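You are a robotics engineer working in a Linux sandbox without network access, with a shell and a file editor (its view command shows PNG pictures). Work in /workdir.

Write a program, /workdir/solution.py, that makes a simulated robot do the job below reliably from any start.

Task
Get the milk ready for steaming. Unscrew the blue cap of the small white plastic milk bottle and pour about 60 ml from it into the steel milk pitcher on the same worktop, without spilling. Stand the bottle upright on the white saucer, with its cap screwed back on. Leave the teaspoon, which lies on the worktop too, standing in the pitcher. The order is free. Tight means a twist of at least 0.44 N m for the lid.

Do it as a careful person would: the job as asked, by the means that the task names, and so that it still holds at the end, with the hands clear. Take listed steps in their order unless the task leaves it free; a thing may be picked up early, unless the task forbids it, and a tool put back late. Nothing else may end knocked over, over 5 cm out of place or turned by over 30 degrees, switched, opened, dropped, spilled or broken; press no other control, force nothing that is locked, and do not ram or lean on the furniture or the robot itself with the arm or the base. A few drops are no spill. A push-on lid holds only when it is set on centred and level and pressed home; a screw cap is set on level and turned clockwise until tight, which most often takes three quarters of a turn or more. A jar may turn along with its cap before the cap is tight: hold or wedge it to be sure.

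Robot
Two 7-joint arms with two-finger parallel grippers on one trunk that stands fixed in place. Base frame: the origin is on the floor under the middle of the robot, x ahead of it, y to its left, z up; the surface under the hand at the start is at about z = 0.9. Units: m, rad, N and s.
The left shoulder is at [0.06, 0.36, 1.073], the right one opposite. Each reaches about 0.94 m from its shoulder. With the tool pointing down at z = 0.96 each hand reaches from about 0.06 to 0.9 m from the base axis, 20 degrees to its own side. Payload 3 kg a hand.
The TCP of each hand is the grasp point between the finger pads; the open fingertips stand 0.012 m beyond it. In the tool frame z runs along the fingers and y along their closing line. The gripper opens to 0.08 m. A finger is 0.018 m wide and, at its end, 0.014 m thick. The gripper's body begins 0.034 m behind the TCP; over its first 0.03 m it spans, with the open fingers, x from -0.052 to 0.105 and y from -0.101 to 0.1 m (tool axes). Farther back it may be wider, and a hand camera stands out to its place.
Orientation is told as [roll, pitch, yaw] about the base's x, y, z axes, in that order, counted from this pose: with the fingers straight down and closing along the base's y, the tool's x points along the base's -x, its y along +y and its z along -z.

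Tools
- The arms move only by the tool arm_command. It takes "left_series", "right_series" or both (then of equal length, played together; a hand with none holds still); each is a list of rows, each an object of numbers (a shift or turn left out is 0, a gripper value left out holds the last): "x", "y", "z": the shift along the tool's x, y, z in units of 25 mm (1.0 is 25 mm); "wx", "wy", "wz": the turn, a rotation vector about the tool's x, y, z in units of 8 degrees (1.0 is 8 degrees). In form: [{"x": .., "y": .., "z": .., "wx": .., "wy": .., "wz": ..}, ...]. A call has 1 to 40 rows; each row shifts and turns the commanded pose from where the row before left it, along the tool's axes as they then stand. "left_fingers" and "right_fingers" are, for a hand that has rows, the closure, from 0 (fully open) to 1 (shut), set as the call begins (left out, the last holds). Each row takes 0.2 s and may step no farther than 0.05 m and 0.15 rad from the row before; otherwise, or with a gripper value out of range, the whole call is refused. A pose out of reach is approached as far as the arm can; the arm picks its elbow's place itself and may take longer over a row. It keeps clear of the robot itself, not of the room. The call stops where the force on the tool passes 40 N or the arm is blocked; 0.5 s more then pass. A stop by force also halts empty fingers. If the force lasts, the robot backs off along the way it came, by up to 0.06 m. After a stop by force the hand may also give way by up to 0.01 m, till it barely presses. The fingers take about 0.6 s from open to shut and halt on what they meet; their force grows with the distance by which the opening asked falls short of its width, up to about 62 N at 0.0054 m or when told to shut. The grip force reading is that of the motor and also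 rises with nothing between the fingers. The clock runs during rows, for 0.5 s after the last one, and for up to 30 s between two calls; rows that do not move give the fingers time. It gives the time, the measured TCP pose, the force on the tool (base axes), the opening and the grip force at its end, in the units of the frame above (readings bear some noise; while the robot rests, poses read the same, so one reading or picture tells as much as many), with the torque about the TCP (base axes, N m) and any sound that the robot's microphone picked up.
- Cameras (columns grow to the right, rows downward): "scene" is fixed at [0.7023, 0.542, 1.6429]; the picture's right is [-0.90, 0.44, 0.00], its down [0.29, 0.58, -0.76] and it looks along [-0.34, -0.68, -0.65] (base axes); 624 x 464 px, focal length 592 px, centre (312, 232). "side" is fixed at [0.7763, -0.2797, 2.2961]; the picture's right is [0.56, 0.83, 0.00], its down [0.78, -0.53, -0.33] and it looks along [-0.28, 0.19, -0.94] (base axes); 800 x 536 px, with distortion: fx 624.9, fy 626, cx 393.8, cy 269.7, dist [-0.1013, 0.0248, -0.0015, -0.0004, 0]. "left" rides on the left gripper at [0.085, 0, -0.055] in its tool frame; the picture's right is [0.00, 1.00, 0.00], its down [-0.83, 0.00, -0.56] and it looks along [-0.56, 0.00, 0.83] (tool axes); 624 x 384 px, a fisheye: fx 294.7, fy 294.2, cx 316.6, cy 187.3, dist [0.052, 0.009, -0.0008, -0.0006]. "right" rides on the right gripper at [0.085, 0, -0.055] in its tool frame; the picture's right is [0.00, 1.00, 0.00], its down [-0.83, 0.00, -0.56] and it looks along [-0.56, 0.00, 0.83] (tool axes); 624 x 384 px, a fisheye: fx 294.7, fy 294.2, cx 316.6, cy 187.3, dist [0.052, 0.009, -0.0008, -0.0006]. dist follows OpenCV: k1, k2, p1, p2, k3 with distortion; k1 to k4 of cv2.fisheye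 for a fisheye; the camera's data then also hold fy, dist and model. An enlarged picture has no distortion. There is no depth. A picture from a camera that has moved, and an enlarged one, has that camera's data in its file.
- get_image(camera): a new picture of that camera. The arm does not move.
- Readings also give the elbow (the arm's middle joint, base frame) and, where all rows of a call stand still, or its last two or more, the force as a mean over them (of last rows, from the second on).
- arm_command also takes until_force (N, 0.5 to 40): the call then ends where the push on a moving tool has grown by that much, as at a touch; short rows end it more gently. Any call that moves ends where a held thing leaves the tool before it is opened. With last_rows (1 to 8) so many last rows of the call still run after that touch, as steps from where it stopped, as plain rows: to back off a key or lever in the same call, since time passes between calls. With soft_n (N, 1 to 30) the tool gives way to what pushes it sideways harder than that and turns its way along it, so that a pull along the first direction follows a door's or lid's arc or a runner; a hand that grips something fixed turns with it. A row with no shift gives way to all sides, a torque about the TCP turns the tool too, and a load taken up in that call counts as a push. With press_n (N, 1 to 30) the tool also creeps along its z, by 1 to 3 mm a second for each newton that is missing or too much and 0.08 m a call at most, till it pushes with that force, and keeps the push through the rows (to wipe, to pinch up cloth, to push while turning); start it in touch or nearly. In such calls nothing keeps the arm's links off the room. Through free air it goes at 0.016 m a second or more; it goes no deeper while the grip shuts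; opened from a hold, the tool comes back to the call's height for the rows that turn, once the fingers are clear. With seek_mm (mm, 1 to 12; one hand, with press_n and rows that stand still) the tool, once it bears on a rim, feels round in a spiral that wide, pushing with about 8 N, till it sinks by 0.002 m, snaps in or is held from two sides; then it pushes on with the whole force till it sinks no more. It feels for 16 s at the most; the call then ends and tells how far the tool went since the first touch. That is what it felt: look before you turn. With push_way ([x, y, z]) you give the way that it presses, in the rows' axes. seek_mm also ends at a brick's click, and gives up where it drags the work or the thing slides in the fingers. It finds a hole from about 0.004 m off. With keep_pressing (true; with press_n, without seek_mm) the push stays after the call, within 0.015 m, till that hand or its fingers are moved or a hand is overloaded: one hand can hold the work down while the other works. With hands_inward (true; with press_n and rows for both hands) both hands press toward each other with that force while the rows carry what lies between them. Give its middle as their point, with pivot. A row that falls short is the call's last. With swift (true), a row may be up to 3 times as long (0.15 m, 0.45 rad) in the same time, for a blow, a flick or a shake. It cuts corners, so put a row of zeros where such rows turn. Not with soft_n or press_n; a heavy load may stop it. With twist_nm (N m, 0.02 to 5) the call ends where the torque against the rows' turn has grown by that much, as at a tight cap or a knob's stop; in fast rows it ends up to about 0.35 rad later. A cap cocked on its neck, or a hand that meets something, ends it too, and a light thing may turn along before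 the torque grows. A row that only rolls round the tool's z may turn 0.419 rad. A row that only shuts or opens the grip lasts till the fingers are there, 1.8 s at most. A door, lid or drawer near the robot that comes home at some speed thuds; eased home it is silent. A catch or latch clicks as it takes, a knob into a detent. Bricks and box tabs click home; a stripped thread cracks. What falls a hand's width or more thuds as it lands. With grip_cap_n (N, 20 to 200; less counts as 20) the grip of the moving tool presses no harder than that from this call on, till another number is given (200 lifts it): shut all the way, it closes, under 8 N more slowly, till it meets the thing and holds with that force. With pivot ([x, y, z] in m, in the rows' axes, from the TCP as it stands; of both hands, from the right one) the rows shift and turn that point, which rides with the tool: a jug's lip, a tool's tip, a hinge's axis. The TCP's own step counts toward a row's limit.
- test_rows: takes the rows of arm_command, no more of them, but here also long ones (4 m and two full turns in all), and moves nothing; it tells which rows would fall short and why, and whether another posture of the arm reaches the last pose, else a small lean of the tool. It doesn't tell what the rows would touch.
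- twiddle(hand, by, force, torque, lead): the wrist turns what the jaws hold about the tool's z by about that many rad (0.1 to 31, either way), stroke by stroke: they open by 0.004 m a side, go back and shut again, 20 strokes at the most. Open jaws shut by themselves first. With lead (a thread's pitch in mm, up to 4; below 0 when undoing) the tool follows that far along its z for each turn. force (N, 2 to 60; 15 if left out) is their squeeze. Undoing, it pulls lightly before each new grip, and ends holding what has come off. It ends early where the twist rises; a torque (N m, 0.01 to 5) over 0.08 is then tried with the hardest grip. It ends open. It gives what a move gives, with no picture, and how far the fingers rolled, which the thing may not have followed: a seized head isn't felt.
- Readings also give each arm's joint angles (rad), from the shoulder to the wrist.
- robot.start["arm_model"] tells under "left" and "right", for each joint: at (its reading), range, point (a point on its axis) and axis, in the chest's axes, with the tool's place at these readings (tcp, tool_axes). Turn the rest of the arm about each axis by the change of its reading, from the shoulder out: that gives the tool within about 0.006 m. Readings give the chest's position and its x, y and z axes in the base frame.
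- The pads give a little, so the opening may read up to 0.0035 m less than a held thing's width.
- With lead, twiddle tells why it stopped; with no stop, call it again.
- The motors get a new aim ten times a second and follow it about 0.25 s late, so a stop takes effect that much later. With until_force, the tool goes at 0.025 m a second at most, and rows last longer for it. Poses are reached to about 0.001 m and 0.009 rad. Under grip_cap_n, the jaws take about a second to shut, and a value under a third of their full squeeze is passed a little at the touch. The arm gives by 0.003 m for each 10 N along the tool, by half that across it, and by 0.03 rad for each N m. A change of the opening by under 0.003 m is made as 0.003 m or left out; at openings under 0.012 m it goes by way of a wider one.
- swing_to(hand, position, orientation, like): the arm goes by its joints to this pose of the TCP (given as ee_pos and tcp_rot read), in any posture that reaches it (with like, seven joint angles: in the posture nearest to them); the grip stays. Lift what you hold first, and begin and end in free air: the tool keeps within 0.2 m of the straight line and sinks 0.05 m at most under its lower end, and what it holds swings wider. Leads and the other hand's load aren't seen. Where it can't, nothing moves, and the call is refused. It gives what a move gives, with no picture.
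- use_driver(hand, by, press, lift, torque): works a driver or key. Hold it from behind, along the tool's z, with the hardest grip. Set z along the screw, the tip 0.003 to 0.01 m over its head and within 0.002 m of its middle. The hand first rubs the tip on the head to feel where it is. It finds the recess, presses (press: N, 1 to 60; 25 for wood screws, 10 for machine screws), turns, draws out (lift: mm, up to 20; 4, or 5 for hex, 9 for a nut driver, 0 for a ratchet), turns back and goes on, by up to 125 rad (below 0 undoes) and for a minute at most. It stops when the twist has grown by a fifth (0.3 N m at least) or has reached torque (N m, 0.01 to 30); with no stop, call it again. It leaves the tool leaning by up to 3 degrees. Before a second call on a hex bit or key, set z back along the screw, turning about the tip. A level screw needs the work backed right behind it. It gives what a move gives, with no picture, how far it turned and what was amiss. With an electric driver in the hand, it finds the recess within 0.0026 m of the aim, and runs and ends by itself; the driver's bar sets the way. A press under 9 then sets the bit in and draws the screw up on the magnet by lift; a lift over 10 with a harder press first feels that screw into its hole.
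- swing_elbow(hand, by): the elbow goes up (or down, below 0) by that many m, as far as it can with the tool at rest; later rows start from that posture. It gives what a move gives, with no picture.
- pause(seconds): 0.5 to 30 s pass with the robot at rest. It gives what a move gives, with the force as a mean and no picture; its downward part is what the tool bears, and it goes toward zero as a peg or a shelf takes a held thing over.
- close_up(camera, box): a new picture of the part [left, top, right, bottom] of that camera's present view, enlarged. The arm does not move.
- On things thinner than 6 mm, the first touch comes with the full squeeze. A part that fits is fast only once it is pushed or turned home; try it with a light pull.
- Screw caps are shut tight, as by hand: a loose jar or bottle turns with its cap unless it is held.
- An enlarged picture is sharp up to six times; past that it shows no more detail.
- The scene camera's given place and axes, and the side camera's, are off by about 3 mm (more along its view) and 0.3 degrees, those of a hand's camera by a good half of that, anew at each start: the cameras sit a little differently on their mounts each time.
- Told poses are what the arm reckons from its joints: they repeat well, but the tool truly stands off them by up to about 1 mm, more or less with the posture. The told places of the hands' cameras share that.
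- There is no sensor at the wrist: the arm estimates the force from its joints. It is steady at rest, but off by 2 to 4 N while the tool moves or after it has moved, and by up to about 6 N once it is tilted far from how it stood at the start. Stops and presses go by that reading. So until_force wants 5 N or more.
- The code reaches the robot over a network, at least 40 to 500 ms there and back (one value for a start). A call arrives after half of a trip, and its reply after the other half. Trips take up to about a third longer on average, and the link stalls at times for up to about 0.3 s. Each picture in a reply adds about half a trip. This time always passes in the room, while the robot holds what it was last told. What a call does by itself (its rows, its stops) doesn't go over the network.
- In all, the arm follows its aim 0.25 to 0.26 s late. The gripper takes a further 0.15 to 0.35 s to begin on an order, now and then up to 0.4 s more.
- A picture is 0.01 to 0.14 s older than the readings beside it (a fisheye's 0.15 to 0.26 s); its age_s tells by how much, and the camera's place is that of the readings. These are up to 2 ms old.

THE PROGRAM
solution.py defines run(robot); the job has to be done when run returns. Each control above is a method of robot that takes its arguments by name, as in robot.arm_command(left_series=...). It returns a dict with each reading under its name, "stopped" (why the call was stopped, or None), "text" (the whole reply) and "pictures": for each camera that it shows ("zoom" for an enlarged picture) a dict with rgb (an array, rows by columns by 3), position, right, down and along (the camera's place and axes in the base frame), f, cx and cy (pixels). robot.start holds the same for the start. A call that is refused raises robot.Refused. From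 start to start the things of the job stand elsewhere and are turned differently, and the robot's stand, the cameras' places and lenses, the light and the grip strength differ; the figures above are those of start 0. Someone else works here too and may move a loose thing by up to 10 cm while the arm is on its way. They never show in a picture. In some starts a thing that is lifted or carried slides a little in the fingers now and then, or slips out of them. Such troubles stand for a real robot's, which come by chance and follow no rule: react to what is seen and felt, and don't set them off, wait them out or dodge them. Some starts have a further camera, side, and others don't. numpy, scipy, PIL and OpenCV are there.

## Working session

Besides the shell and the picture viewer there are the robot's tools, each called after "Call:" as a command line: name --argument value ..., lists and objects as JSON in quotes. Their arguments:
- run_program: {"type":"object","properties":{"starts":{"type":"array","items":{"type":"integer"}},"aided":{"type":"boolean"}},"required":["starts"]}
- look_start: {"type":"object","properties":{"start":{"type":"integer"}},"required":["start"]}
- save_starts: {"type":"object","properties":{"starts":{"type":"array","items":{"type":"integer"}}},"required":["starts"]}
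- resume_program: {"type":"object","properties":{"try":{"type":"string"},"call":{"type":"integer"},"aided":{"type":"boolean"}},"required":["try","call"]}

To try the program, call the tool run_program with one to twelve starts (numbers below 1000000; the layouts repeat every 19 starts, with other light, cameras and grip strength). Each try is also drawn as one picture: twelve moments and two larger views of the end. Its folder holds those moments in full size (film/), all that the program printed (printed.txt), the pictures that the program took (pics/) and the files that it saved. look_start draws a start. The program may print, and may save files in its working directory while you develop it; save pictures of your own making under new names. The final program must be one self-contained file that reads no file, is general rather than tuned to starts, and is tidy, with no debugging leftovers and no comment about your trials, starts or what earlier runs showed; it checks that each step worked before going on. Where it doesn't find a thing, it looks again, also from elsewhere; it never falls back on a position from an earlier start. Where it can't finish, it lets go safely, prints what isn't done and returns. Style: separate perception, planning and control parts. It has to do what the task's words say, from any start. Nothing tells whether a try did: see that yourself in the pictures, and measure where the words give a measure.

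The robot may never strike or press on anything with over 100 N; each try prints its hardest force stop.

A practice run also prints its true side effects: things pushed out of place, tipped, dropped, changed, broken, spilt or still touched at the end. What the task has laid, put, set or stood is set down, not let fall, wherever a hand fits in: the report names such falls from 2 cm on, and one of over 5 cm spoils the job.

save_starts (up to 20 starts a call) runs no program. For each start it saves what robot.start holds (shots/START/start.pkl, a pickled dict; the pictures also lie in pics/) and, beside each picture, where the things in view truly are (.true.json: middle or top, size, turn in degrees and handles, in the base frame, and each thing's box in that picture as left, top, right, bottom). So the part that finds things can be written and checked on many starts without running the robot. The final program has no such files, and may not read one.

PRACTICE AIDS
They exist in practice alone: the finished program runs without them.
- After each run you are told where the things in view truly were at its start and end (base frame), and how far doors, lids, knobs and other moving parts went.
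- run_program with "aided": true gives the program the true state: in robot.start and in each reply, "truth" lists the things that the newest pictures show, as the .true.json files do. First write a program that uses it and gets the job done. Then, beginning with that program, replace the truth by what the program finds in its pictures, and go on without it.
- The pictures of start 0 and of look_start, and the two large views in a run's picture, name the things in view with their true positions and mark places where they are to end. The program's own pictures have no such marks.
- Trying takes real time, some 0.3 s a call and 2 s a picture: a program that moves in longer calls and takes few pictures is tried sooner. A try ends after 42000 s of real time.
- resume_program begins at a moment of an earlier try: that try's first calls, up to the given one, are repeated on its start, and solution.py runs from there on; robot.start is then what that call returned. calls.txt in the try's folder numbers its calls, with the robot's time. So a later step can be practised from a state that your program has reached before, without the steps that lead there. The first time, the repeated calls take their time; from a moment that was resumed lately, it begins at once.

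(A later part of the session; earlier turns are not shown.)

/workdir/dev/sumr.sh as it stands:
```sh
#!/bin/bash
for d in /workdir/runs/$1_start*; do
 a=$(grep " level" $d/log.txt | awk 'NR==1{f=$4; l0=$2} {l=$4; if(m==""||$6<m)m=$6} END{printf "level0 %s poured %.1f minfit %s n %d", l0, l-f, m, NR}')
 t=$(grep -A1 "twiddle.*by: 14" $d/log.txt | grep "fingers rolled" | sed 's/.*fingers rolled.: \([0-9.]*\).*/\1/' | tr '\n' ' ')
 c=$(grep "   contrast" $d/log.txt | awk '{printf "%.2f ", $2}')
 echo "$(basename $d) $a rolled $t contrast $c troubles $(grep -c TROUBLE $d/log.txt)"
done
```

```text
truly, at the end (base frame, m): milk bottle middle [0.683, -0.219, 0.987], turned 1.0 degrees; milk pitcher middle [0.376, 0.01, 0.948], turned 15.0 degrees; saucer middle [0.683, -0.219, 0.909], turned 91.0 degrees; teaspoon middle [0.393, 0.003, 0.968], turned 118.0 degrees; syrup cap middle [0.403, -0.619, 1.202], turned 130.0 degrees; hopper lid middle [0.51, 0.656, 1.222], turned 25.0 degrees; chocolate syrup lid middle [0.338, -0.484, 1.104], turned to 163.0 degrees (shut 0.0, open 165.0); power button middle [0.545, 0.455, 1.164], slid to -0.0 (shut 0.0, open 0.002); espresso button middle [0.571, 0.467, 1.164], slid to -0.0 (shut 0.0, open 0.002); long coffee button middle [0.596, 0.479, 1.164], slid to -0.0 (shut 0.0, open 0.002); rinse button middle [0.622, 0.49, 1.164], slid to -0.0 (shut 0.0, open 0.002); steam wand middle [0.521, 0.375, 1.104], turned to 42.0 degrees (shut 0.0, open 65.0); steam dial middle [0.587, 0.465, 1.123], turned to 0.0 degrees (shut 0.0, open -60.0); syrup bottle middle [0.403, -0.619, 1.054], turned 130.0 degrees; coffee machine middle [0.528, 0.593, 1.063], turned 25.0 degrees; chocolate syrup bottle middle [0.357, -0.523, 1.003], turned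 116.0 degrees
truly, parts that move: chocolate syrup lid turns from 0 (shut) to 165 (open) degrees: 163 at the start, 163 to 163 on the way, 163 at the end; steam wand turns from 0 (shut) to 65 (open) degrees: 42 at the start, 42 to 42 on the way, 42 at the end; power button slides from 0 (shut) to 2 (open) mm: -0 at the start, -0 to -0 on the way, -0 at the end; espresso button slides from 0 (shut) to 2 (open) mm: -0 at the start, -0 to -0 on the way, -0 at the end; long coffee button slides from 0 (shut) to 2 (open) mm: -0 at the start, -0 to -0 on the way, -0 at the end; steam dial turns from 0 (shut) to -60 (open) degrees: 0 at the start, 0 to 0 on the way, 0 at the end; rinse button slides from 0 (shut) to 2 (open) mm: -0 at the start, -0 to -0 on the way, -0 at the end
Trouble: the left hand did not get where it was sent (stopped in row 11 (left hand): the held thing left the tool; the commanded pose is now the measured one)
Trouble: the bottle has turned out to be the lying bottle

start 116: the program ran to its end; ended at 396 s after 201 calls; force stops 0; side effects: none; picture: runs/021_start116/film.png
truly, at the start (base frame, m): milk bottle middle [0.404, -0.239, 0.976], turned 164.0 degrees; milk pitcher middle [0.447, 0.122, 0.948], turned -36.0 degrees; saucer middle [0.719, -0.112, 0.909], turned 5.0 degrees; teaspoon middle [0.568, 0.13, 0.907], turned -85.0 degrees; steam wand middle [0.521, 0.375, 1.104], turned to 42.0 degrees (shut 0.0, open 65.0); lid middle [0.404, -0.239, 1.048], turned 164.0 degrees; chocolate syrup lid middle [0.338, -0.484, 1.104], turned to 163.0 degrees (shut 0.0, open 165.0); power button middle [0.545, 0.455, 1.164], slid to -0.0 (shut 0.0, open 0.002); espresso button middle [0.571, 0.467, 1.164],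 slid to -0.0 (shut 0.0, open 0.002); long coffee button middle [0.596, 0.479, 1.164], slid to -0.0 (shut 0.0, open 0.002); steam dial middle [0.587, 0.465, 1.123], turned to 0.0 degrees (shut 0.0, open -60.0); rinse button middle [0.621, 0.491, 1.164], slid to -0.0 (shut 0.0, open 0.002); syrup cap middle [0.403, -0.619, 1.202], turned 130.0 degrees; stemmed glass middle [0.405, -0.415, 0.981], turned 90.0 degrees; chocolate syrup bottle middle [0.357, -0.523, 1.003], turned 116.0 degrees; drip grid middle [0.606, 0.423, 0.932], turned 25.0 degrees
truly, at the end (base frame, m): milk bottle middle [0.719, -0.112, 0.987], turned 120.0 degrees; milk pitcher middle [0.447, 0.122, 0.948], turned -36.0 degrees; saucer middle [0.719, -0.112, 0.909], turned 5.0 degrees; teaspoon middle [0.453, 0.108, 0.966], turned 58.0 degrees; syrup cap middle [0.403, -0.619, 1.202], turned 130.0 degrees; hopper lid middle [0.51, 0.656, 1.222], turned 25.0 degrees; chocolate syrup lid middle [0.338, -0.484, 1.104], turned to 163.0 degrees (shut 0.0, open 165.0); power button middle [0.545, 0.455, 1.164], slid to -0.0 (shut 0.0, open 0.002); espresso button middle [0.571, 0.467, 1.164], slid to -0.0 (shut 0.0, open 0.002); long coffee button middle [0.596, 0.479, 1.164], slid to -0.0 (shut 0.0, open 0.002); rinse button middle [0.621, 0.491, 1.164], slid to -0.0 (shut 0.0, open 0.002); steam wand middle [0.521, 0.375, 1.104], turned to 42.0 degrees (shut 0.0, open 65.0); steam dial middle [0.587, 0.465, 1.123], turned to 0.0 degrees (shut 0.0, open -60.0); syrup bottle middle [0.403, -0.619, 1.054], turned 130.0 degrees; coffee machine middle [0.528, 0.593, 1.063], turned 25.0 degrees; chocolate syrup bottle middle [0.357, -0.523, 1.003], turned 116.0 degrees
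truly, parts that move: steam wand turns from 0 (shut) to 65 (open) degrees: 42 at the start, 42 to 42 on the way, 42 at the end; chocolate syrup lid turns from 0 (shut) to 165 (open) degrees: 163 at the start, 163 to 163 on the way, 163 at the end; power button slides from 0 (shut) to 2 (open) mm: -0 at the start, -0 to -0 on the way, -0 at the end; espresso button slides from 0 (shut) to 2 (open) mm: -0 at the start, -0 to -0 on the way, -0 at the end; long coffee button slides from 0 (shut) to 2 (open) mm: -0 at the start, -0 to -0 on the way, -0 at the end; steam dial turns from 0 (shut) to -60 (open) degrees: 0 at the start, 0 to 0 on the way, 0 at the end; rinse button slides from 0 (shut) to 2 (open) mm: -0 at the start, -0 to -0 on the way, -0 at the end

start 117: the program ran to its end; ended at 460 s after 218 calls; force stops 0; side effects: none; picture: runs/021_start117/film.png
truly, at the start (base frame, m): milk bottle middle [0.431, -0.113, 0.976], turned 63.0 degrees; milk pitcher middle [0.437, 0.116, 0.948], turned -119.0 degrees; saucer middle [0.604, -0.162, 0.909], turned 42.0 degrees; teaspoon middle [0.633, 0.054, 0.907], turned 141.0 degrees; steam wand middle [0.471, 0.375, 1.104], turned to 42.0 degrees (shut 0.0, open 65.0); lid middle [0.431, -0.113, 1.048], turned 63.0 degrees; power button middle [0.495, 0.455, 1.164], slid to -0.0 (shut 0.0, open 0.002); espresso button middle [0.521, 0.467, 1.164], slid to -0.0 (shut 0.0, open 0.002); long coffee button middle [0.546, 0.479, 1.164], slid to -0.0 (shut 0.0, open 0.002); steam dial middle [0.537, 0.465, 1.123], turned to 0.0 degrees (shut 0.0, open -60.0); rinse button middle [0.572, 0.49, 1.164], slid to -0.0 (shut 0.0, open 0.002); stemmed glass middle [0.355, -0.415, 0.981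], turned 90.0 degrees; syrup cap middle [0.353, -0.619, 1.202], turned 130.0 degrees
truly, at the end (base frame, m): milk bottle middle [0.601, -0.159, 0.987], turned 23.0 degrees; milk pitcher middle [0.429, 0.117, 0.948], turned -113.0 degrees; saucer middle [0.601, -0.159, 0.909], turned 53.0 degrees; teaspoon middle [0.429, 0.103, 0.965], turned -171.0 degrees; syrup cap middle [0.353, -0.619, 1.202], turned 130.0 degrees; hopper lid middle [0.46, 0.656, 1.222], turned 25.0 degrees; power button middle [0.495, 0.455, 1.164], slid to -0.0 (shut 0.0, open 0.002); espresso button middle [0.521, 0.467, 1.164], slid to -0.0 (shut 0.0, open 0.002); long coffee button middle [0.546, 0.479, 1.164], slid to -0.0 (shut 0.0, open 0.002); rinse button middle [0.572, 0.49, 1.164], slid to -0.0 (shut 0.0, open 0.002); chocolate syrup lid middle [0.288, -0.484, 1.104], turned to 163.0 degrees (shut 0.0, open 165.0); steam dial middle [0.537, 0.465, 1.123], turned to 0.0 degrees (shut 0.0, open -60.0); steam wand middle [0.471, 0.375, 1.104], turned to 42.0 degrees (shut 0.0, open 65.0); syrup bottle middle [0.353, -0.619, 1.054], turned 130.0 degrees; coffee machine middle [0.478, 0.593, 1.063], turned 25.0 degrees; chocolate syrup bottle middle [0.307, -0.523, 1.003], turned 116.0 degrees
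truly, parts that move: steam wand turns from 0 (shut) to 65 (open) degrees: 42 at the start, 42 to 42 on the way, 42 at the end; power button slides from 0 (shut) to 2 (open) mm: -0 at the start, -0 to -0 on the way, -0 at the end; espresso button slides from 0 (shut) to 2 (open) mm: -0 at the start, -0 to -0 on the way, -0 at the end; long coffee button slides from 0 (shut) to 2 (open) mm: -0 at the start, -0 to -0 on the way, -0 at the end; steam dial turns from 0 (shut) to -60 (open) degrees: 0 at the start, 0 to 0 on the way, 0 at the end; rinse button slides from 0 (shut) to 2 (open) mm: -0 at the start, -0 to -0 on the way, -0 at the end; chocolate syrup lid turns from 0 (shut) to 165 (open) degrees: 163 at the start, 163 to 163 on the way, 163 at the end
Trouble: the right hand did not get where it was sent (stopped in row 12 (right hand): the held thing left the tool; the commanded pose is now the measured one)

start 118: the program ran to its end; ended at 400 s after 213 calls; force stops 0; side effects: none; picture: runs/021_start118/film.png
truly, at the start (base frame, m): milk bottle middle [0.414, -0.241, 0.976], turned -13.0 degrees; milk pitcher middle [0.488, 0.059, 0.948], turned 8.0 degrees; saucer middle [0.659, -0.13, 0.909], turned 67.0 degrees; teaspoon middle [0.425, -0.085, 0.907], turned 121.0 degrees; lid middle [0.414, -0.241, 1.048], turned -13.0 degrees; steam wand middle [0.471, 0.325, 1.104], turned to 42.0 degrees (shut 0.0, open 65.0); power button middle [0.495, 0.405, 1.164], slid to -0.0 (shut 0.0, open 0.002); espresso button middle [0.521, 0.417, 1.164], slid to -0.0 (shut 0.0, open 0.002); long coffee button middle [0.546, 0.429, 1.164], slid to -0.0 (shut 0.0, open 0.002); steam dial middle [0.537, 0.415, 1.123], turned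 to 0.0 degrees (shut 0.0, open -60.0); rinse button middle [0.571, 0.441, 1.164], slid to -0.0 (shut 0.0, open 0.002); chocolate syrup lid middle [0.288, -0.534, 1.104], turned to 163.0 degrees (shut 0.0, open 165.0); stemmed glass middle [0.355, -0.465, 0.981], turned 90.0 degrees; shot glass middle [0.511, -0.509, 0.934], turned 20.0 degrees; drip grid middle [0.556, 0.373, 0.932], turned 25.0 degrees; chocolate syrup bottle middle [0.307, -0.573, 1.003], turned 116.0 degrees
truly, at the end (base frame, m): milk bottle middle [0.659, -0.13, 0.987], turned -43.0 degrees; milk pitcher middle [0.488, 0.059, 0.948], turned 8.0 degrees; saucer middle [0.659, -0.13, 0.909], turned 67.0 degrees; teaspoon middle [0.509, 0.052, 0.967], turned 128.0 degrees; syrup cap middle [0.353, -0.669, 1.202], turned 130.0 degrees; hopper lid middle [0.46, 0.606, 1.222], turned 25.0 degrees; power button middle [0.495, 0.405, 1.164], slid to -0.0 (shut 0.0, open 0.002); espresso button middle [0.521, 0.417, 1.164], slid to -0.0 (shut 0.0, open 0.002); long coffee button middle [0.546, 0.429, 1.164], slid to -0.0 (shut 0.0, open 0.002); chocolate syrup lid middle [0.288, -0.534, 1.104], turned to 163.0 degrees (shut 0.0, open 165.0); rinse button middle [0.571, 0.441, 1.164], slid to -0.0 (shut 0.0, open 0.002); steam dial middle [0.537, 0.415, 1.123], turned to 0.0 degrees (shut 0.0, open -60.0); steam wand middle [0.471, 0.325, 1.104], turned to 42.0 degrees (shut 0.0, open 65.0); coffee machine middle [0.478, 0.543, 1.063], turned 25.0 degrees; syrup bottle middle [0.353, -0.669, 1.054], turned 130.0 degrees; chocolate syrup bottle middle [0.307, -0.573, 1.003], turned 116.0 degrees
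truly, parts that move: steam wand turns from 0 (shut) to 65 (open) degrees: 42 at the start, 42 to 42 on the way, 42 at the end; power button slides from 0 (shut) to 2 (open) mm: -0 at the start, -0 to -0 on the way, -0 at the end; espresso button slides from 0 (shut) to 2 (open) mm: -0 at the start, -0 to -0 on the way, -0 at the end; long coffee button slides from 0 (shut) to 2 (open) mm: -0 at the start, -0 to -0 on the way, -0 at the end; steam dial turns from 0 (shut) to -60 (open) degrees: 0 at the start, 0 to 0 on the way, 0 at the end; rinse button slides from 0 (shut) to 2 (open) mm: -0 at the start, -0 to -0 on the way, -0 at the end; chocolate syrup lid turns from 0 (shut) to 165 (open) degrees: 163 at the start, 163 to 163 on the way, 163 at the end
Trouble: the left hand did not get where it was sent (stopped in row 6 (left hand): the held thing left the tool; the commanded pose is now the measured one)

start 2001: the program ran to its end; ended at 457 s after 201 calls; force stops 0; side effects: none; picture: runs/021_start2001/film.png
truly, at the start (base frame, m): milk bottle middle [0.394, -0.188, 0.976], turned -82.0 degrees; milk pitcher middle [0.634, 0.166, 0.948], turned 93.0 degrees; saucer middle [0.622, -0.284, 0.909], turned -43.0 degrees; teaspoon middle [0.472, 0.037, 0.907], turned -4.0 degrees; lid middle [0.394, -0.188, 1.048], turned -82.0 degrees; steam wand middle [0.471, 0.375, 1.104], turned to 42.0 degrees (shut 0.0, open 65.0); power button middle [0.495, 0.455, 1.164], slid to -0.0 (shut 0.0, open 0.002); espresso button middle [0.521, 0.467, 1.164], slid to -0.0 (shut 0.0, open 0.002); long coffee button middle [0.546, 0.479, 1.164], slid to -0.0 (shut 0.0, open 0.002); steam dial middle [0.537, 0.465, 1.123], turned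 to 0.0 degrees (shut 0.0, open -60.0); chocolate syrup lid middle [0.288, -0.484, 1.104], turned to 163.0 degrees (shut 0.0, open 165.0); rinse button middle [0.572, 0.49, 1.164], slid to -0.0 (shut 0.0, open 0.002); stemmed glass middle [0.355, -0.415, 0.981], turned 90.0 degrees; syrup cap middle [0.353, -0.619, 1.202], turned 130.0 degrees; shot glass middle [0.511, -0.459, 0.934], turned 20.0 degrees
truly, at the end (base frame, m): milk bottle middle [0.622, -0.284, 0.987], turned -136.0 degrees; milk pitcher middle [0.634, 0.166, 0.948], turned 93.0 degrees; saucer middle [0.622, -0.284, 0.909], turned -43.0 degrees; teaspoon middle [0.639, 0.191, 0.968], turned -115.0 degrees; syrup cap middle [0.353, -0.619, 1.202], turned 130.0 degrees; hopper lid middle [0.46, 0.656, 1.222], turned 25.0 degrees; power button middle [0.495, 0.455, 1.164], slid to -0.0 (shut 0.0, open 0.002); espresso button middle [0.521, 0.467, 1.164], slid to -0.0 (shut 0.0, open 0.002); long coffee button middle [0.546, 0.479, 1.164], slid to -0.0 (shut 0.0, open 0.002); rinse button middle [0.572, 0.49, 1.164], slid to -0.0 (shut 0.0, open 0.002); chocolate syrup lid middle [0.288, -0.484, 1.104], turned to 163.0 degrees (shut 0.0, open 165.0); steam dial middle [0.537, 0.465, 1.123], turned to 0.0 degrees (shut 0.0, open -60.0); steam wand middle [0.471, 0.375, 1.104], turned to 42.0 degrees (shut 0.0, open 65.0); syrup bottle middle [0.353, -0.619, 1.054], turned 130.0 degrees; coffee machine middle [0.478, 0.593, 1.063], turned 25.0 degrees; chocolate syrup bottle middle [0.307, -0.523, 1.003], turned 116.0 degrees
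truly, parts that move: steam wand turns from 0 (shut) to 65 (open) degrees: 42 at the start, 42 to 42 on the way, 42 at the end; power button slides from 0 (shut) to 2 (open) mm: -0 at the start, -0 to -0 on the way, -0 at the end; espresso button slides from 0 (shut) to 2 (open) mm: -0 at the start, -0 to -0 on the way, -0 at the end; long coffee button slides from 0 (shut) to 2 (open) mm: -0 at the start, -0 to -0 on the way, -0 at the end; steam dial turns from 0 (shut) to -60 (open) degrees: 0 at the start, 0 to 0 on the way, 0 at the end; chocolate syrup lid turns from 0 (shut) to 165 (open) degrees: 163 at the start, 163 to 163 on the way, 163 at the end; rinse button slides from 0 (shut) to 2 (open) mm: -0 at the start, -0 to -0 on the way, -0 at the end

start 2002: the program ran to its end; ended at 370 s after 196 calls; force stops 0; side effects: none; picture: runs/021_start2002/film.png
truly, at the start (base frame, m): milk bottle middle [0.46, -0.177, 0.976], turned -138.0 degrees; milk pitcher middle [0.581, 0.135, 0.948], turned 29.0 degrees; saucer middle [0.77, -0.132, 0.909], turned -69.0 degrees; teaspoon middle [0.892, 0.211, 0.907], turned 70.0 degrees; lid middle [0.46, -0.177, 1.048], turned -138.0 degrees; steam wand middle [0.571, 0.425, 1.104], turned to 42.0 degrees (shut 0.0, open 65.0); power button middle [0.595, 0.505, 1.164], slid to -0.0 (shut 0.0, open 0.002); espresso button middle [0.621, 0.517, 1.164], slid to -0.0 (shut 0.0, open 0.002); chocolate syrup lid middle [0.388, -0.434, 1.104], turned to 163.0 degrees (shut 0.0, open 165.0); long coffee button middle [0.646, 0.529, 1.164], slid to -0.0 (shut 0.0, open 0.002); steam dial middle [0.637, 0.515, 1.123], turned to 0.0 degrees (shut 0.0, open -60.0); rinse button middle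 [0.672, 0.54, 1.164], slid to -0.0 (shut 0.0, open 0.002); stemmed glass middle [0.455, -0.365, 0.981], turned 90.0 degrees; syrup cap middle [0.453, -0.569, 1.202], turned 130.0 degrees; chocolate syrup bottle middle [0.407, -0.473, 1.003], turned 116.0 degrees; shot glass middle [0.611, -0.409, 0.934], turned 20.0 degrees
truly, at the end (base frame, m): milk bottle middle [0.77, -0.132, 0.987], turned 180.0 degrees; milk pitcher middle [0.581, 0.135, 0.948], turned 29.0 degrees; saucer middle [0.77, -0.132, 0.909], turned -69.0 degrees; teaspoon middle [0.6, 0.133, 0.968], turned 114.0 degrees; syrup cap middle [0.453, -0.569, 1.202], turned 130.0 degrees; chocolate syrup lid middle [0.388, -0.434, 1.104], turned to 163.0 degrees (shut 0.0, open 165.0); power button middle [0.595, 0.505, 1.164], slid to -0.0 (shut 0.0, open 0.002); hopper lid middle [0.56, 0.706, 1.222], turned 25.0 degrees; espresso button middle [0.621, 0.517, 1.164], slid to -0.0 (shut 0.0, open 0.002); steam wand middle [0.571, 0.425, 1.104], turned to 42.0 degrees (shut 0.0, open 65.0); long coffee button middle [0.646, 0.529, 1.164], slid to -0.0 (shut 0.0, open 0.002); syrup bottle middle [0.453, -0.569, 1.054], turned 130.0 degrees; steam dial middle [0.637, 0.515, 1.123], turned to 0.0 degrees (shut 0.0, open -60.0); rinse button middle [0.672, 0.54, 1.164], slid to -0.0 (shut 0.0, open 0.002); chocolate syrup bottle middle [0.407, -0.473, 1.003], turned 116.0 degrees; coffee bean bag middle [0.577, -0.665, 1.002]
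truly, parts that move: steam wand turns from 0 (shut) to 65 (open) degrees: 42 at the start, 42 to 42 on the way, 42 at the end; power button slides from 0 (shut) to 2 (open) mm: -0 at the start, -0 to -0 on the way, -0 at the end; espresso button slides from 0 (shut) to 2 (open) mm: -0 at the start, -0 to -0 on the way, -0 at the end; chocolate syrup lid turns from 0 (shut) to 165 (open) degrees: 163 at the start, 163 to 163 on the way, 163 at the end; long coffee button slides from 0 (shut) to 2 (open) mm: -0 at the start, -0 to -0 on the way, -0 at the end; steam dial turns from 0 (shut) to -60 (open) degrees: 0 at the start, 0 to 0 on the way, 0 at the end; rinse button slides from 0 (shut) to 2 (open) mm: -0 at the start, -0 to -0 on the way, -0 at the end

start 2003: the program ran to its end; ended at 415 s after 220 calls; force stops 0; side effects: none; picture: runs/021_start2003/film.png
truly, at the start (base frame, m): milk bottle middle [0.403, -0.24, 0.976], turned -176.0 degrees; milk pitcher middle [0.543, -0.085, 0.948], turned 113.0 degrees; saucer middle [0.714, -0.177, 0.909], turned 90.0 degrees; teaspoon middle [0.863, 0.18, 0.907], turned -118.0 degrees; chocolate syrup lid middle [0.338, -0.484, 1.104], turned to 163.0 degrees (shut 0.0, open 165.0); syrup cap middle [0.403, -0.619, 1.202], turned 130.0 degrees; lid middle [0.403, -0.24, 1.048], turned -176.0 degrees; steam wand middle [0.521, 0.375, 1.104], turned to 42.0 degrees (shut 0.0, open 65.0); stemmed glass middle [0.405, -0.415, 0.981], turned 90.0 degrees; power button middle [0.545, 0.455, 1.164], slid to -0.0 (shut 0.0, open 0.002); chocolate syrup bottle middle [0.357, -0.523, 1.003], turned 116.0 degrees; espresso button middle [0.571, 0.467, 1.164], slid to -0.0 (shut 0.0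, open 0.002); syrup bottle middle [0.403, -0.619, 1.054], turned 130.0 degrees; long coffee button middle [0.596, 0.479, 1.164], slid to -0.0 (shut 0.0, open 0.002); steam dial middle [0.587, 0.465, 1.123], turned to 0.0 degrees (shut 0.0, open -60.0); rinse button middle [0.621, 0.491, 1.164], slid to -0.0 (shut 0.0, open 0.002)
truly, at the end (base frame, m): milk bottle middle [0.714, -0.177, 0.987], turned 144.0 degrees; milk pitcher middle [0.543, -0.085, 0.948], turned 113.0 degrees; saucer middle [0.714, -0.177, 0.909], turned 90.0 degrees; teaspoon middle [0.543, -0.061, 0.967], turned -123.0 degrees; syrup cap middle [0.403, -0.619, 1.202], turned 130.0 degrees; hopper lid middle [0.51, 0.656, 1.222], turned 25.0 degrees; chocolate syrup lid middle [0.338, -0.484, 1.104], turned to 163.0 degrees (shut 0.0, open 165.0); power button middle [0.545, 0.455, 1.164], slid to -0.0 (shut 0.0, open 0.002); espresso button middle [0.571, 0.467, 1.164], slid to -0.0 (shut 0.0, open 0.002); long coffee button middle [0.596, 0.479, 1.164], slid to -0.0 (shut 0.0, open 0.002); rinse button middle [0.621, 0.491, 1.164], slid to -0.0 (shut 0.0, open 0.002); steam wand middle [0.521, 0.375, 1.104], turned to 42.0 degrees (shut 0.0, open 65.0); steam dial middle [0.587, 0.465, 1.123], turned to 0.0 degrees (shut 0.0, open -60.0); syrup bottle middle [0.403, -0.619, 1.054], turned 130.0 degrees; coffee machine middle [0.528, 0.593, 1.063], turned 25.0 degrees; chocolate syrup bottle middle [0.357, -0.523, 1.003], turned 116.0 degrees
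truly, parts that move: chocolate syrup lid turns from 0 (shut) to 165 (open) degrees: 163 at the start, 163 to 163 on the way, 163 at the end; steam wand turns from 0 (shut) to 65 (open) degrees: 42 at the start, 42 to 42 on the way, 42 at the end; power button slides from 0 (shut) to 2 (open) mm: -0 at the start, -0 to -0 on the way, -0 at the end; espresso button slides from 0 (shut) to 2 (open) mm: -0 at the start, -0 to -0 on the way, -0 at the end; long coffee button slides from 0 (shut) to 2 (open) mm: -0 at the start, -0 to -0 on the way, -0 at the end; steam dial turns from 0 (shut) to -60 (open) degrees: 0 at the start, 0 to 0 on the way, 0 at the end; rinse button slides from 0 (shut) to 2 (open) mm: -0 at the start, -0 to -0 on the way, -0 at the end

start 2004: the program ran to its end; ended at 388 s after 194 calls; force stops 0; side effects: none; picture: runs/021_start2004/film.png
truly, at the start (base frame, m): milk bottle middle [0.466, -0.132, 0.976], turned -86.0 degrees; milk pitcher middle [0.532, 0.04, 0.948], turned 150.0 degrees; saucer middle [0.735, -0.116, 0.909], turned 135.0 degrees; teaspoon middle [0.699, 0.195, 0.907], turned -150.0 degrees; syrup cap middle [0.403, -0.569, 1.202], turned 130.0 degrees; chocolate syrup lid middle [0.338, -0.434, 1.104], turned to 163.0 degrees (shut 0.0, open 165.0); lid middle [0.466, -0.132, 1.048], turned -86.0 degrees; steam wand middle [0.521, 0.425, 1.104], turned to 42.0 degrees (shut 0.0, open 65.0); stemmed glass middle [0.405, -0.365, 0.981], turned 90.0 degrees; shot glass middle [0.561, -0.409, 0.934], turned 20.0 degrees; power button middle [0.545, 0.505, 1.164], slid to -0.0 (shut 0.0, open 0.002); shot glass middle [0.513, -0.48, 0.934], turned 130.0 degrees; syrup bottle middle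 [0.403, -0.569, 1.054], turned 130.0 degrees; espresso button middle [0.571, 0.517, 1.164], slid to -0.0 (shut 0.0, open 0.002); chocolate syrup bottle middle [0.357, -0.473, 1.003], turned 116.0 degrees; long coffee button middle [0.596, 0.529, 1.164], slid to -0.0 (shut 0.0, open 0.002)
truly, at the end (base frame, m): milk bottle middle [0.735, -0.116, 0.987], turned -146.0 degrees; milk pitcher middle [0.532, 0.04, 0.948], turned 150.0 degrees; saucer middle [0.735, -0.116, 0.909], turned 135.0 degrees; teaspoon middle [0.524, 0.039, 0.968], turned 127.0 degrees; syrup cap middle [0.403, -0.569, 1.202], turned 130.0 degrees; power button middle [0.545, 0.505, 1.164], slid to -0.0 (shut 0.0, open 0.002); chocolate syrup lid middle [0.338, -0.434, 1.104], turned to 163.0 degrees (shut 0.0, open 165.0); espresso button middle [0.571, 0.517, 1.164], slid to -0.0 (shut 0.0, open 0.002); hopper lid middle [0.51, 0.706, 1.222], turned 25.0 degrees; long coffee button middle [0.596, 0.529, 1.164], slid to -0.0 (shut 0.0, open 0.002); steam wand middle [0.521, 0.425, 1.104], turned to 42.0 degrees (shut 0.0, open 65.0); rinse button middle [0.621, 0.541, 1.164], slid to -0.0 (shut 0.0, open 0.002); steam dial middle [0.587, 0.515, 1.123], turned to 0.0 degrees (shut 0.0, open -60.0); syrup bottle middle [0.403, -0.569, 1.054], turned 130.0 degrees; chocolate syrup bottle middle [0.357, -0.473, 1.003], turned 116.0 degrees; coffee bean bag middle [0.527, -0.665, 1.002]
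truly, parts that move: chocolate syrup lid turns from 0 (shut) to 165 (open) degrees: 163 at the start, 163 to 163 on the way, 163 at the end; steam wand turns from 0 (shut) to 65 (open) degrees: 42 at the start, 42 to 42 on the way, 42 at the end; power button slides from 0 (shut) to 2 (open) mm: -0 at the start, -0 to -0 on the way, -0 at the end; espresso button slides from 0 (shut) to 2 (open) mm: -0 at the start, -0 to -0 on the way, -0 at the end; long coffee button slides from 0 (shut) to 2 (open) mm: -0 at the start, -0 to -0 on the way, -0 at the end; steam dial turns from 0 (shut) to -60 (open) degrees: 0 at the start, 0 to 0 on the way, 0 at the end; rinse button slides from 0 (shut) to 2 (open) mm: -0 at the start, -0 to -0 on the way, -0 at the end

start 2005: the program ran to its end; ended at 362 s after 181 calls; force stops 0; side effects: none; picture: runs/021_start2005/film.png
truly, at the start (base frame, m): milk bottle middle [0.421, -0.175, 0.976], turned 50.0 degrees; milk pitcher middle [0.352, 0.053, 0.948], turned 105.0 degrees; saucer middle [0.696, -0.012, 0.909], turned 88.0 degrees; teaspoon middle [0.573, 0.096, 0.907], turned 62.0 degrees; lid middle [0.421, -0.175, 1.048], turned 50.0 degrees; chocolate syrup lid middle [0.338, -0.434, 1.104], turned to 163.0 degrees (shut 0.0, open 165.0); steam wand middle [0.521, 0.425, 1.104], turned to 42.0 degrees (shut 0.0, open 65.0); stemmed glass middle [0.405, -0.365, 0.981], turned 90.0 degrees; syrup cap middle [0.403, -0.569, 1.202], turned 130.0 degrees; power button middle [0.545, 0.505, 1.164], slid to -0.0 (shut 0.0, open 0.002); espresso button middle [0.571, 0.517, 1.164], slid to -0.0 (shut 0.0, open 0.002); steam dial middle [0.587, 0.515, 1.123], turned to 0.0 degrees (shut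 0.0, open -60.0); long coffee button middle [0.596, 0.529, 1.164], slid to -0.0 (shut 0.0, open 0.002); shot glass middle [0.561, -0.409, 0.934], turned 20.0 degrees; chocolate syrup bottle middle [0.357, -0.473, 1.003], turned 116.0 degrees; rinse button middle [0.622, 0.54, 1.164], slid to -0.0 (shut 0.0, open 0.002)
truly, at the end (base frame, m): milk bottle middle [0.696, -0.012, 0.987], turned 15.0 degrees; milk pitcher middle [0.352, 0.053, 0.948], turned 105.0 degrees; saucer middle [0.696, -0.012, 0.909], turned 87.0 degrees; teaspoon middle [0.342, 0.059, 0.967], turned 53.0 degrees; syrup cap middle [0.403, -0.569, 1.202], turned 130.0 degrees; power button middle [0.545, 0.505, 1.164], slid to -0.0 (shut 0.0, open 0.002); chocolate syrup lid middle [0.338, -0.434, 1.104], turned to 163.0 degrees (shut 0.0, open 165.0); espresso button middle [0.571, 0.517, 1.164], slid to -0.0 (shut 0.0, open 0.002); hopper lid middle [0.51, 0.706, 1.222], turned 25.0 degrees; long coffee button middle [0.596, 0.529, 1.164], slid to -0.0 (shut 0.0, open 0.002); steam wand middle [0.521, 0.425, 1.104], turned to 42.0 degrees (shut 0.0, open 65.0); rinse button middle [0.622, 0.54, 1.164], slid to -0.0 (shut 0.0, open 0.002); syrup bottle middle [0.403, -0.569, 1.054], turned 130.0 degrees; chocolate syrup bottle middle [0.357, -0.473, 1.003], turned 116.0 degrees; coffee bean bag middle [0.527, -0.665, 1.002]; coffee machine middle [0.528, 0.643, 1.063], turned 25.0 degrees
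truly, parts that move: chocolate syrup lid turns from 0 (shut) to 165 (open) degrees: 163 at the start, 163 to 163 on the way, 163 at the end; steam wand turns from 0 (shut) to 65 (open) degrees: 42 at the start, 42 to 42 on the way, 42 at the end; power button slides from 0 (shut) to 2 (open) mm: -0 at the start, -0 to -0 on the way, -0 at the end; espresso button slides from 0 (shut) to 2 (open) mm: -0 at the start, -0 to -0 on the way, -0 at the end; steam dial turns from 0 (shut) to -60 (open) degrees: 0 at the start, 0 to 0 on the way, 0 at the end; long coffee button slides from 0 (shut) to 2 (open) mm: -0 at the start, -0 to -0 on the way, -0 at the end; rinse button slides from 0 (shut) to 2 (open) mm: -0 at the start, -0 to -0 on the way, -0 at the end; top island drawer slides from 0 (shut) to 420 (open) mm: 0 at the start, 0 to 0 on the way, 0 at the end
```

```bash
cd /workdir/dev && ./sumr.sh 021; n=$(grep -n TROUBLE ../runs/021_start117/log.txt | head -1 | cut -d: -f1); sed -n "$((n-8)),\$p" ../runs/021_start117/log.txt | grep -v "get_image\|close_up" | cut -c1-210
```

```text
021_start112 level0 48.1 poured 61.8 minfit 0.58 n 14 rolled 4.346  contrast 0.75  troubles 0
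021_start113 level0 48.8 poured 57.5 minfit 0.59 n 12 rolled 4.346  contrast 1.76  troubles 3
021_start114 level0 45.6 poured 61.0 minfit 0.5 n 14 rolled 4.346  contrast 1.88  troubles 0
021_start115 level0 49.2 poured 59.6 minfit 0.66 n 15 rolled 11.519  contrast 1.47  troubles 2
021_start116 level0 47.2 poured 56.6 minfit 0.56 n 16 rolled 4.346  contrast 0.52  troubles 0
021_start117 level0 48.2 poured 64.0 minfit 0.71 n 18 rolled 4.765  contrast 1.13  troubles 1
021_start118 level0 49.4 poured 59.1 minfit 0.55 n 12 rolled 4.451  contrast 0.92  troubles 1
021_start2001 level0 47.8 poured 61.2 minfit 0.56 n 16 rolled 4.52  contrast 1.13  troubles 0
021_start2002 level0 48.4 poured 59.3 minfit 0.57 n 13 rolled 4.346  contrast 1.58  troubles 0
021_start2003 level0 47.8 poured 58.5 minfit 0.51 n 14 rolled 4.346  contrast 1.46  troubles 0
021_start2004 level0 48.7 poured 59.2 minfit 0.66 n 13 rolled 4.782  contrast 1.41  troubles 0
021_start2005 level0 48.7 poured 61.8 minfit 0.73 n 17 rolled 4.346  contrast 2.10  troubles 0
    {'stopped in row 15 (right hand)': "the force on the tool changed by as much as was asked; the commanded pose now lies on the row's line, as far along as the tool got"} [[-0.02, -0.23, -0.07]]
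157 t=324.5 fetch_spoon/lift_spoon arm_command {right: 3} | r [0.6601, 0.0329, 0.9163] [0.0, 0.609, -0.686] F[-0.3, -0.3, 0.1] g0.0216 0.1 el[0.34, -0.26, 1.21] 
158 t=327.3 lift_spoon/take arm_command {right: 9, right_fingers: 1.0, grip_cap_n: 60} | r [0.6602, 0.0329, 0.9161] [-0.007, 0.616, -0.689] F[-0.8, 0.3, -0.1] g0.0066 63.8 el[0.34, -0.26, 1.2] 
159 t=329.1 fetch_spoon/lift_spoon arm_command {right: 5} | r [0.6603, 0.033, 0.944] [-0.007, 0.616, -0.691] F[0.5, 0.8, -1.9] g0.0066 64.0 el[0.34, -0.26, 1.21] 
   choose ('right', array([ 0.4253,  0.0897,  1.0061,  1.2435,  0.    , -0.8029]), 0.11, 3) 2.8 s
   choose ('right', array([ 0.4315,  0.1082,  1.1296,  1.2435,  0.    , -0.8029]), 12.07, 3) 2.1 s
162 t=333.4 stand_spoon/go arm_command {right: 40} | r [0.6606, 0.0325, 1.0302] [-0.004, 0.028, -0.689] F[0.0, 0.8, -0.8] g0.0 48.8 el[0.27, -0.24, 1.29] | STOP stopped in row 12 (right hand): the held thing le
    {'stopped in row 12 (right hand)': 'the held thing left the tool; the commanded pose is now the measured one'} [[-0.05, 0.0, 0.0]]
   TROUBLE the right hand did not get where it was sent (stopped in row 12 (right hand): the held thing left the tool; the commanded pose is now the measured one)
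163 t=335.8 attempt/recover pause {seconds: 1.5} 
164 t=337.8 attempt/recover arm_command {right: 6} | r [0.6626, 0.031, 1.1197] [-0.004, 0.028, -0.688] F[0.9, 1.4, -0.7] g0.0 49.1 el[0.27, -0.24, 1.29] 
165 t=344.4 park/travel arm_command {right: 29} | r [0.4192, -0.5494, 1.3703] [0.001, 0.002, 0.002] F[1.1, 0.8, 0.0] g0.0 48.7 el[0.01, -0.41, 1.39] 
   choose ('left', array([ 0.5973,  0.0848,  1.2   , -0.4732,  0.    ,  0.    ]), 0.0, 1) 0.6 s
167 t=349.0 find/go arm_command {left: 18} | l [0.5978, 0.0845, 1.1995] [-0.002, 0.002, -0.473] F[-0.1, 0.4, 0.8] g0.0697 0.0 el[0.17, 0.31, 1.38] 
   refine spoon [ 0.6014  0.0886  0.9    -0.0968] 0.07
   refine spoon [0.6701 0.0246 0.9    2.4507] 0.48
171 t=356.3 park/travel arm_command {left: 22} | l [0.379, 0.4805, 1.3999] [0.002, -0.005, -0.002] F[0.4, -1.3, -0.4] g0.0697 0.0 el[-0.02, 0.38, 1.39] 
   choose ('right', array([ 0.6944,  0.0046,  0.916 , -0.6909,  0.    ,  0.6109]), 0.32, 3) 0.9 s
   choose ('right', array([ 0.6944,  0.0046,  0.916 , -0.6909,  0.    ,  0.6109]), 0.32, 3) 1.0 s
174 t=363.3 approach/go arm_command {right: 27} | r [0.6796, -0.0065, 1.0561] [0.002, 0.609, -0.695] F[1.4, 0.8, -0.5] g0.0 48.6 el[0.33, -0.26, 1.23] 
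   refine spoon [0.6696 0.0254 0.9    2.4507] 0.53
177 t=366.2 lift_spoon/approach arm_command {right: 5, right_fingers: 0.725, grip_cap_n: 200} | r [0.6796, -0.0066, 1.0563] [0.002, 0.609, -0.695] F[1.1, 0.6, -0.5] g0.022 0.0 el[0.33, -0.26, 1.23] 
178 t=368.6 lift_spoon/approach arm_command {right: 8} | r [0.6939, 0.0052, 0.9409] [0.0, 0.611, -0.686] F[0.5, 1.5, 0.2] g0.022 0.1 el[0.35, -0.25, 1.18] 
   refine spoon [0.6714 0.026  0.9    2.5539] 0.06
   refine spoon [ 0.6576 -0.0442  0.9     2.2337] 0.38
182 t=373.0 lift_spoon/approach arm_command {right: 8} | r [0.6762, -0.0049, 1.056] [0.002, 0.609, -0.695] F[-1.0, 1.0, -1.2] g0.022 0.1 el[0.32, -0.26, 1.23] 
   choose ('right', array([ 0.6785, -0.0701,  0.9159, -0.489 ,  0.    ,  0.733 ]), 8.19, 3) 0.5 s
184 t=377.2 approach/go arm_command {right: 16} | r [0.6612, -0.0775, 1.0559] [-0.003, 0.735, -0.491] F[0.2, 0.6, -1.1] g0.022 0.0 el[0.34, -0.28, 1.23] 
   refine spoon [ 0.6578 -0.0449  0.9     2.3017] 0.54
187 t=380.3 lift_spoon/approach arm_command {right: 5, right_fingers: 0.558, grip_cap_n: 200} | r [0.6611, -0.0777, 1.0561] [-0.003, 0.735, -0.491] F[0.0, 0.6, -1.1] g0.035 0.1 el[0.34, -0.28, 1.23] 
188 t=382.7 lift_spoon/approach arm_command {right: 8} | r [0.6804, -0.0701, 0.9416] [-0.002, 0.733, -0.419] F[0.0, -1.2, 0.2] g0.035 0.1 el[0.36, -0.27, 1.16] 
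   refine spoon [ 0.6572 -0.0439  0.9     2.3017] 0.47
191 t=387.6 fetch_spoon/lift_spoon arm_command {until_force: 5.0, right: 16} | r [0.6795, -0.0676, 0.9152] [-0.002, 0.733, -0.419] F[-2.5, 1.4, 0.1] g0.035 0.0 el[0.36, -0.27, 1.15] | STOP stopped in row 16 (ri
    {'stopped in row 16 (right hand)': "the force on the tool changed by as much as was asked; the commanded pose now lies on the row's line, as far along as the tool got"} [[-0.18, -0.23, -0.07]]
192 t=388.9 fetch_spoon/lift_spoon arm_command {right: 3} | r [0.6797, -0.0677, 0.916] [-0.002, 0.733, -0.419] F[-2.1, 0.9, -0.6] g0.035 0.1 el[0.36, -0.27, 1.15] 
193 t=391.9 lift_spoon/take arm_command {right: 9, right_fingers: 1.0, grip_cap_n: 60} | r [0.6797, -0.0677, 0.9159] [-0.002, 0.733, -0.421] F[-2.1, 1.2, -1.1] g0.0015 63.7 el[0.36, -0.27, 1.15] 
194 t=393.7 fetch_spoon/lift_spoon arm_command {right: 5} | r [0.6798, -0.0675, 0.9434] [-0.002, 0.733, -0.421] F[-1.1, 0.2, -1.7] g0.0015 64.4 el[0.36, -0.27, 1.16] 
   choose ('right', array([ 0.4204,  0.094 ,  1.0079,  0.5453,  0.    , -0.6807]), 0.11, 3) 1.5 s
   choose ('right', array([ 0.4372,  0.1041,  1.1314,  0.5453,  0.    , -0.6807]), 16.1, 4) 1.3 s
197 t=403.5 stand_spoon/go arm_command {right: 40} | r [0.4369, 0.1041, 1.1317] [-0.004, -0.682, 0.544] F[-0.4, 0.6, 1.7] g0.0015 63.9 el[0.09, -0.32, 1.4] 
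   choose ('left', array([ 0.5593,  0.0269,  1.2558, -3.6435,  0.    , -0.2793]), 5.68, 1) 1.0 s
199 t=412.6 watch_pitcher/go arm_command {left: 40} | l [0.5341, 0.0495, 1.2824] [-0.002, -0.276, 2.712] F[0.7, -2.0, -0.6] g0.0697 0.1 el[0.21, 0.26, 1.35] 
200 t=415.0 watch_pitcher/go arm_command {left: 8} | l [0.5607, 0.027, 1.2556] [0.0, -0.274, 2.646] F[-1.8, -0.8, -0.4] g0.0697 0.0 el[0.23, 0.24, 1.32] 
   refine pitcher [ 0.4265  0.0999  0.9    -2.06  ] 0.51
203 t=422.2 attempt/stand_spoon arm_command {until_force: 7.0, right: 28} | r [0.4194, 0.0972, 1.0218] [0.002, -0.681, 0.541] F[-0.9, 1.0, 0.9] g0.0015 63.9 el[0.12, -0.3, 1.39] 
204 t=425.3 attempt/stand_spoon arm_command {until_force: 5.0, right: 14} | r [0.4174, 0.0948, 1.006] [0.002, -0.681, 0.541] F[-0.2, 1.5, 0.0] g0.0015 63.7 el[0.12, -0.29, 1.38] | STOP stopped in row 12 (right 
    {'stopped in row 12 (right hand)': "the force on the tool changed by as much as was asked; the commanded pose now lies on the row's line, as far along as the tool got"} [[-0.16, -0.11, -0.17]]
205 t=427.5 attempt/stand_spoon arm_command {right: 5, right_fingers: 0.825, grip_cap_n: 200} | r [0.4175, 0.0949, 1.0061] [0.002, -0.681, 0.541] F[-0.4, 1.5, -0.1] g0.0134 0.0 el[0.12, -0.29, 1.38] 
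206 t=430.9 attempt/stand_spoon arm_command {right: 13} | r [0.3964, 0.0818, 1.1572] [0.002, -0.681, 0.541] F[-2.0, 1.5, -2.3] g0.0134 0.0 el[0.05, -0.36, 1.4] 
207 t=439.7 park/travel arm_command {left: 40} | l [0.3895, 0.4533, 1.3938] [0.0, -0.016, -0.222] F[0.5, -0.9, 0.0] g0.0697 0.1 el[-0.02, 0.38, 1.39] 
208 t=442.2 park/travel arm_command {left: 8} | l [0.3799, 0.4803, 1.4001] [-0.002, -0.005, -0.003] F[1.5, -2.6, -2.0] g0.0697 0.0 el[-0.02, 0.37, 1.39] 
209 t=443.8 stand_spoon/spoon_stands arm_command {right: 1, right_fingers: 0.0, grip_cap_n: 200} | r [0.3964, 0.0816, 1.157] [0.002, -0.681, 0.548] F[-1.6, 1.8, -1.3] g0.0796 0.0 el[0.05, -0.36, 1.4] 
   choose ('right', array([0.4265, 0.0999, 1.2   , 0.898 , 0.    , 0.    ]), 0.0, 1) 0.4 s
211 t=448.3 find/go arm_command {right: 17} | r [0.4263, 0.0998, 1.2] [-0.002, 0.0, 0.894] F[-0.5, -1.0, -3.0] g0.0796 0.0 el[0.12, -0.27, 1.38] 
   refine pitcher [ 0.4218  0.1041  0.9    -1.98  ] 0.6
   contrast 1.131345
216 t=452.3 let_go/recover pause {seconds: 1.5} 
217 t=454.3 let_go/recover arm_command {right: 6} | r [0.4259, 0.0992, 1.2904] [0.0, 0.0, 0.892] F[0.5, 0.9, -0.5] g0.0796 0.1 el[0.14, -0.26, 1.37] 
218 t=459.9 park/travel arm_command {right: 24} | r [0.4229, -0.5505, 1.368] [0.003, -0.003, 0.009] F[0.0, 0.4, -1.8] g0.0796 0.1 el[0.0, -0.47, 1.38] 
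```

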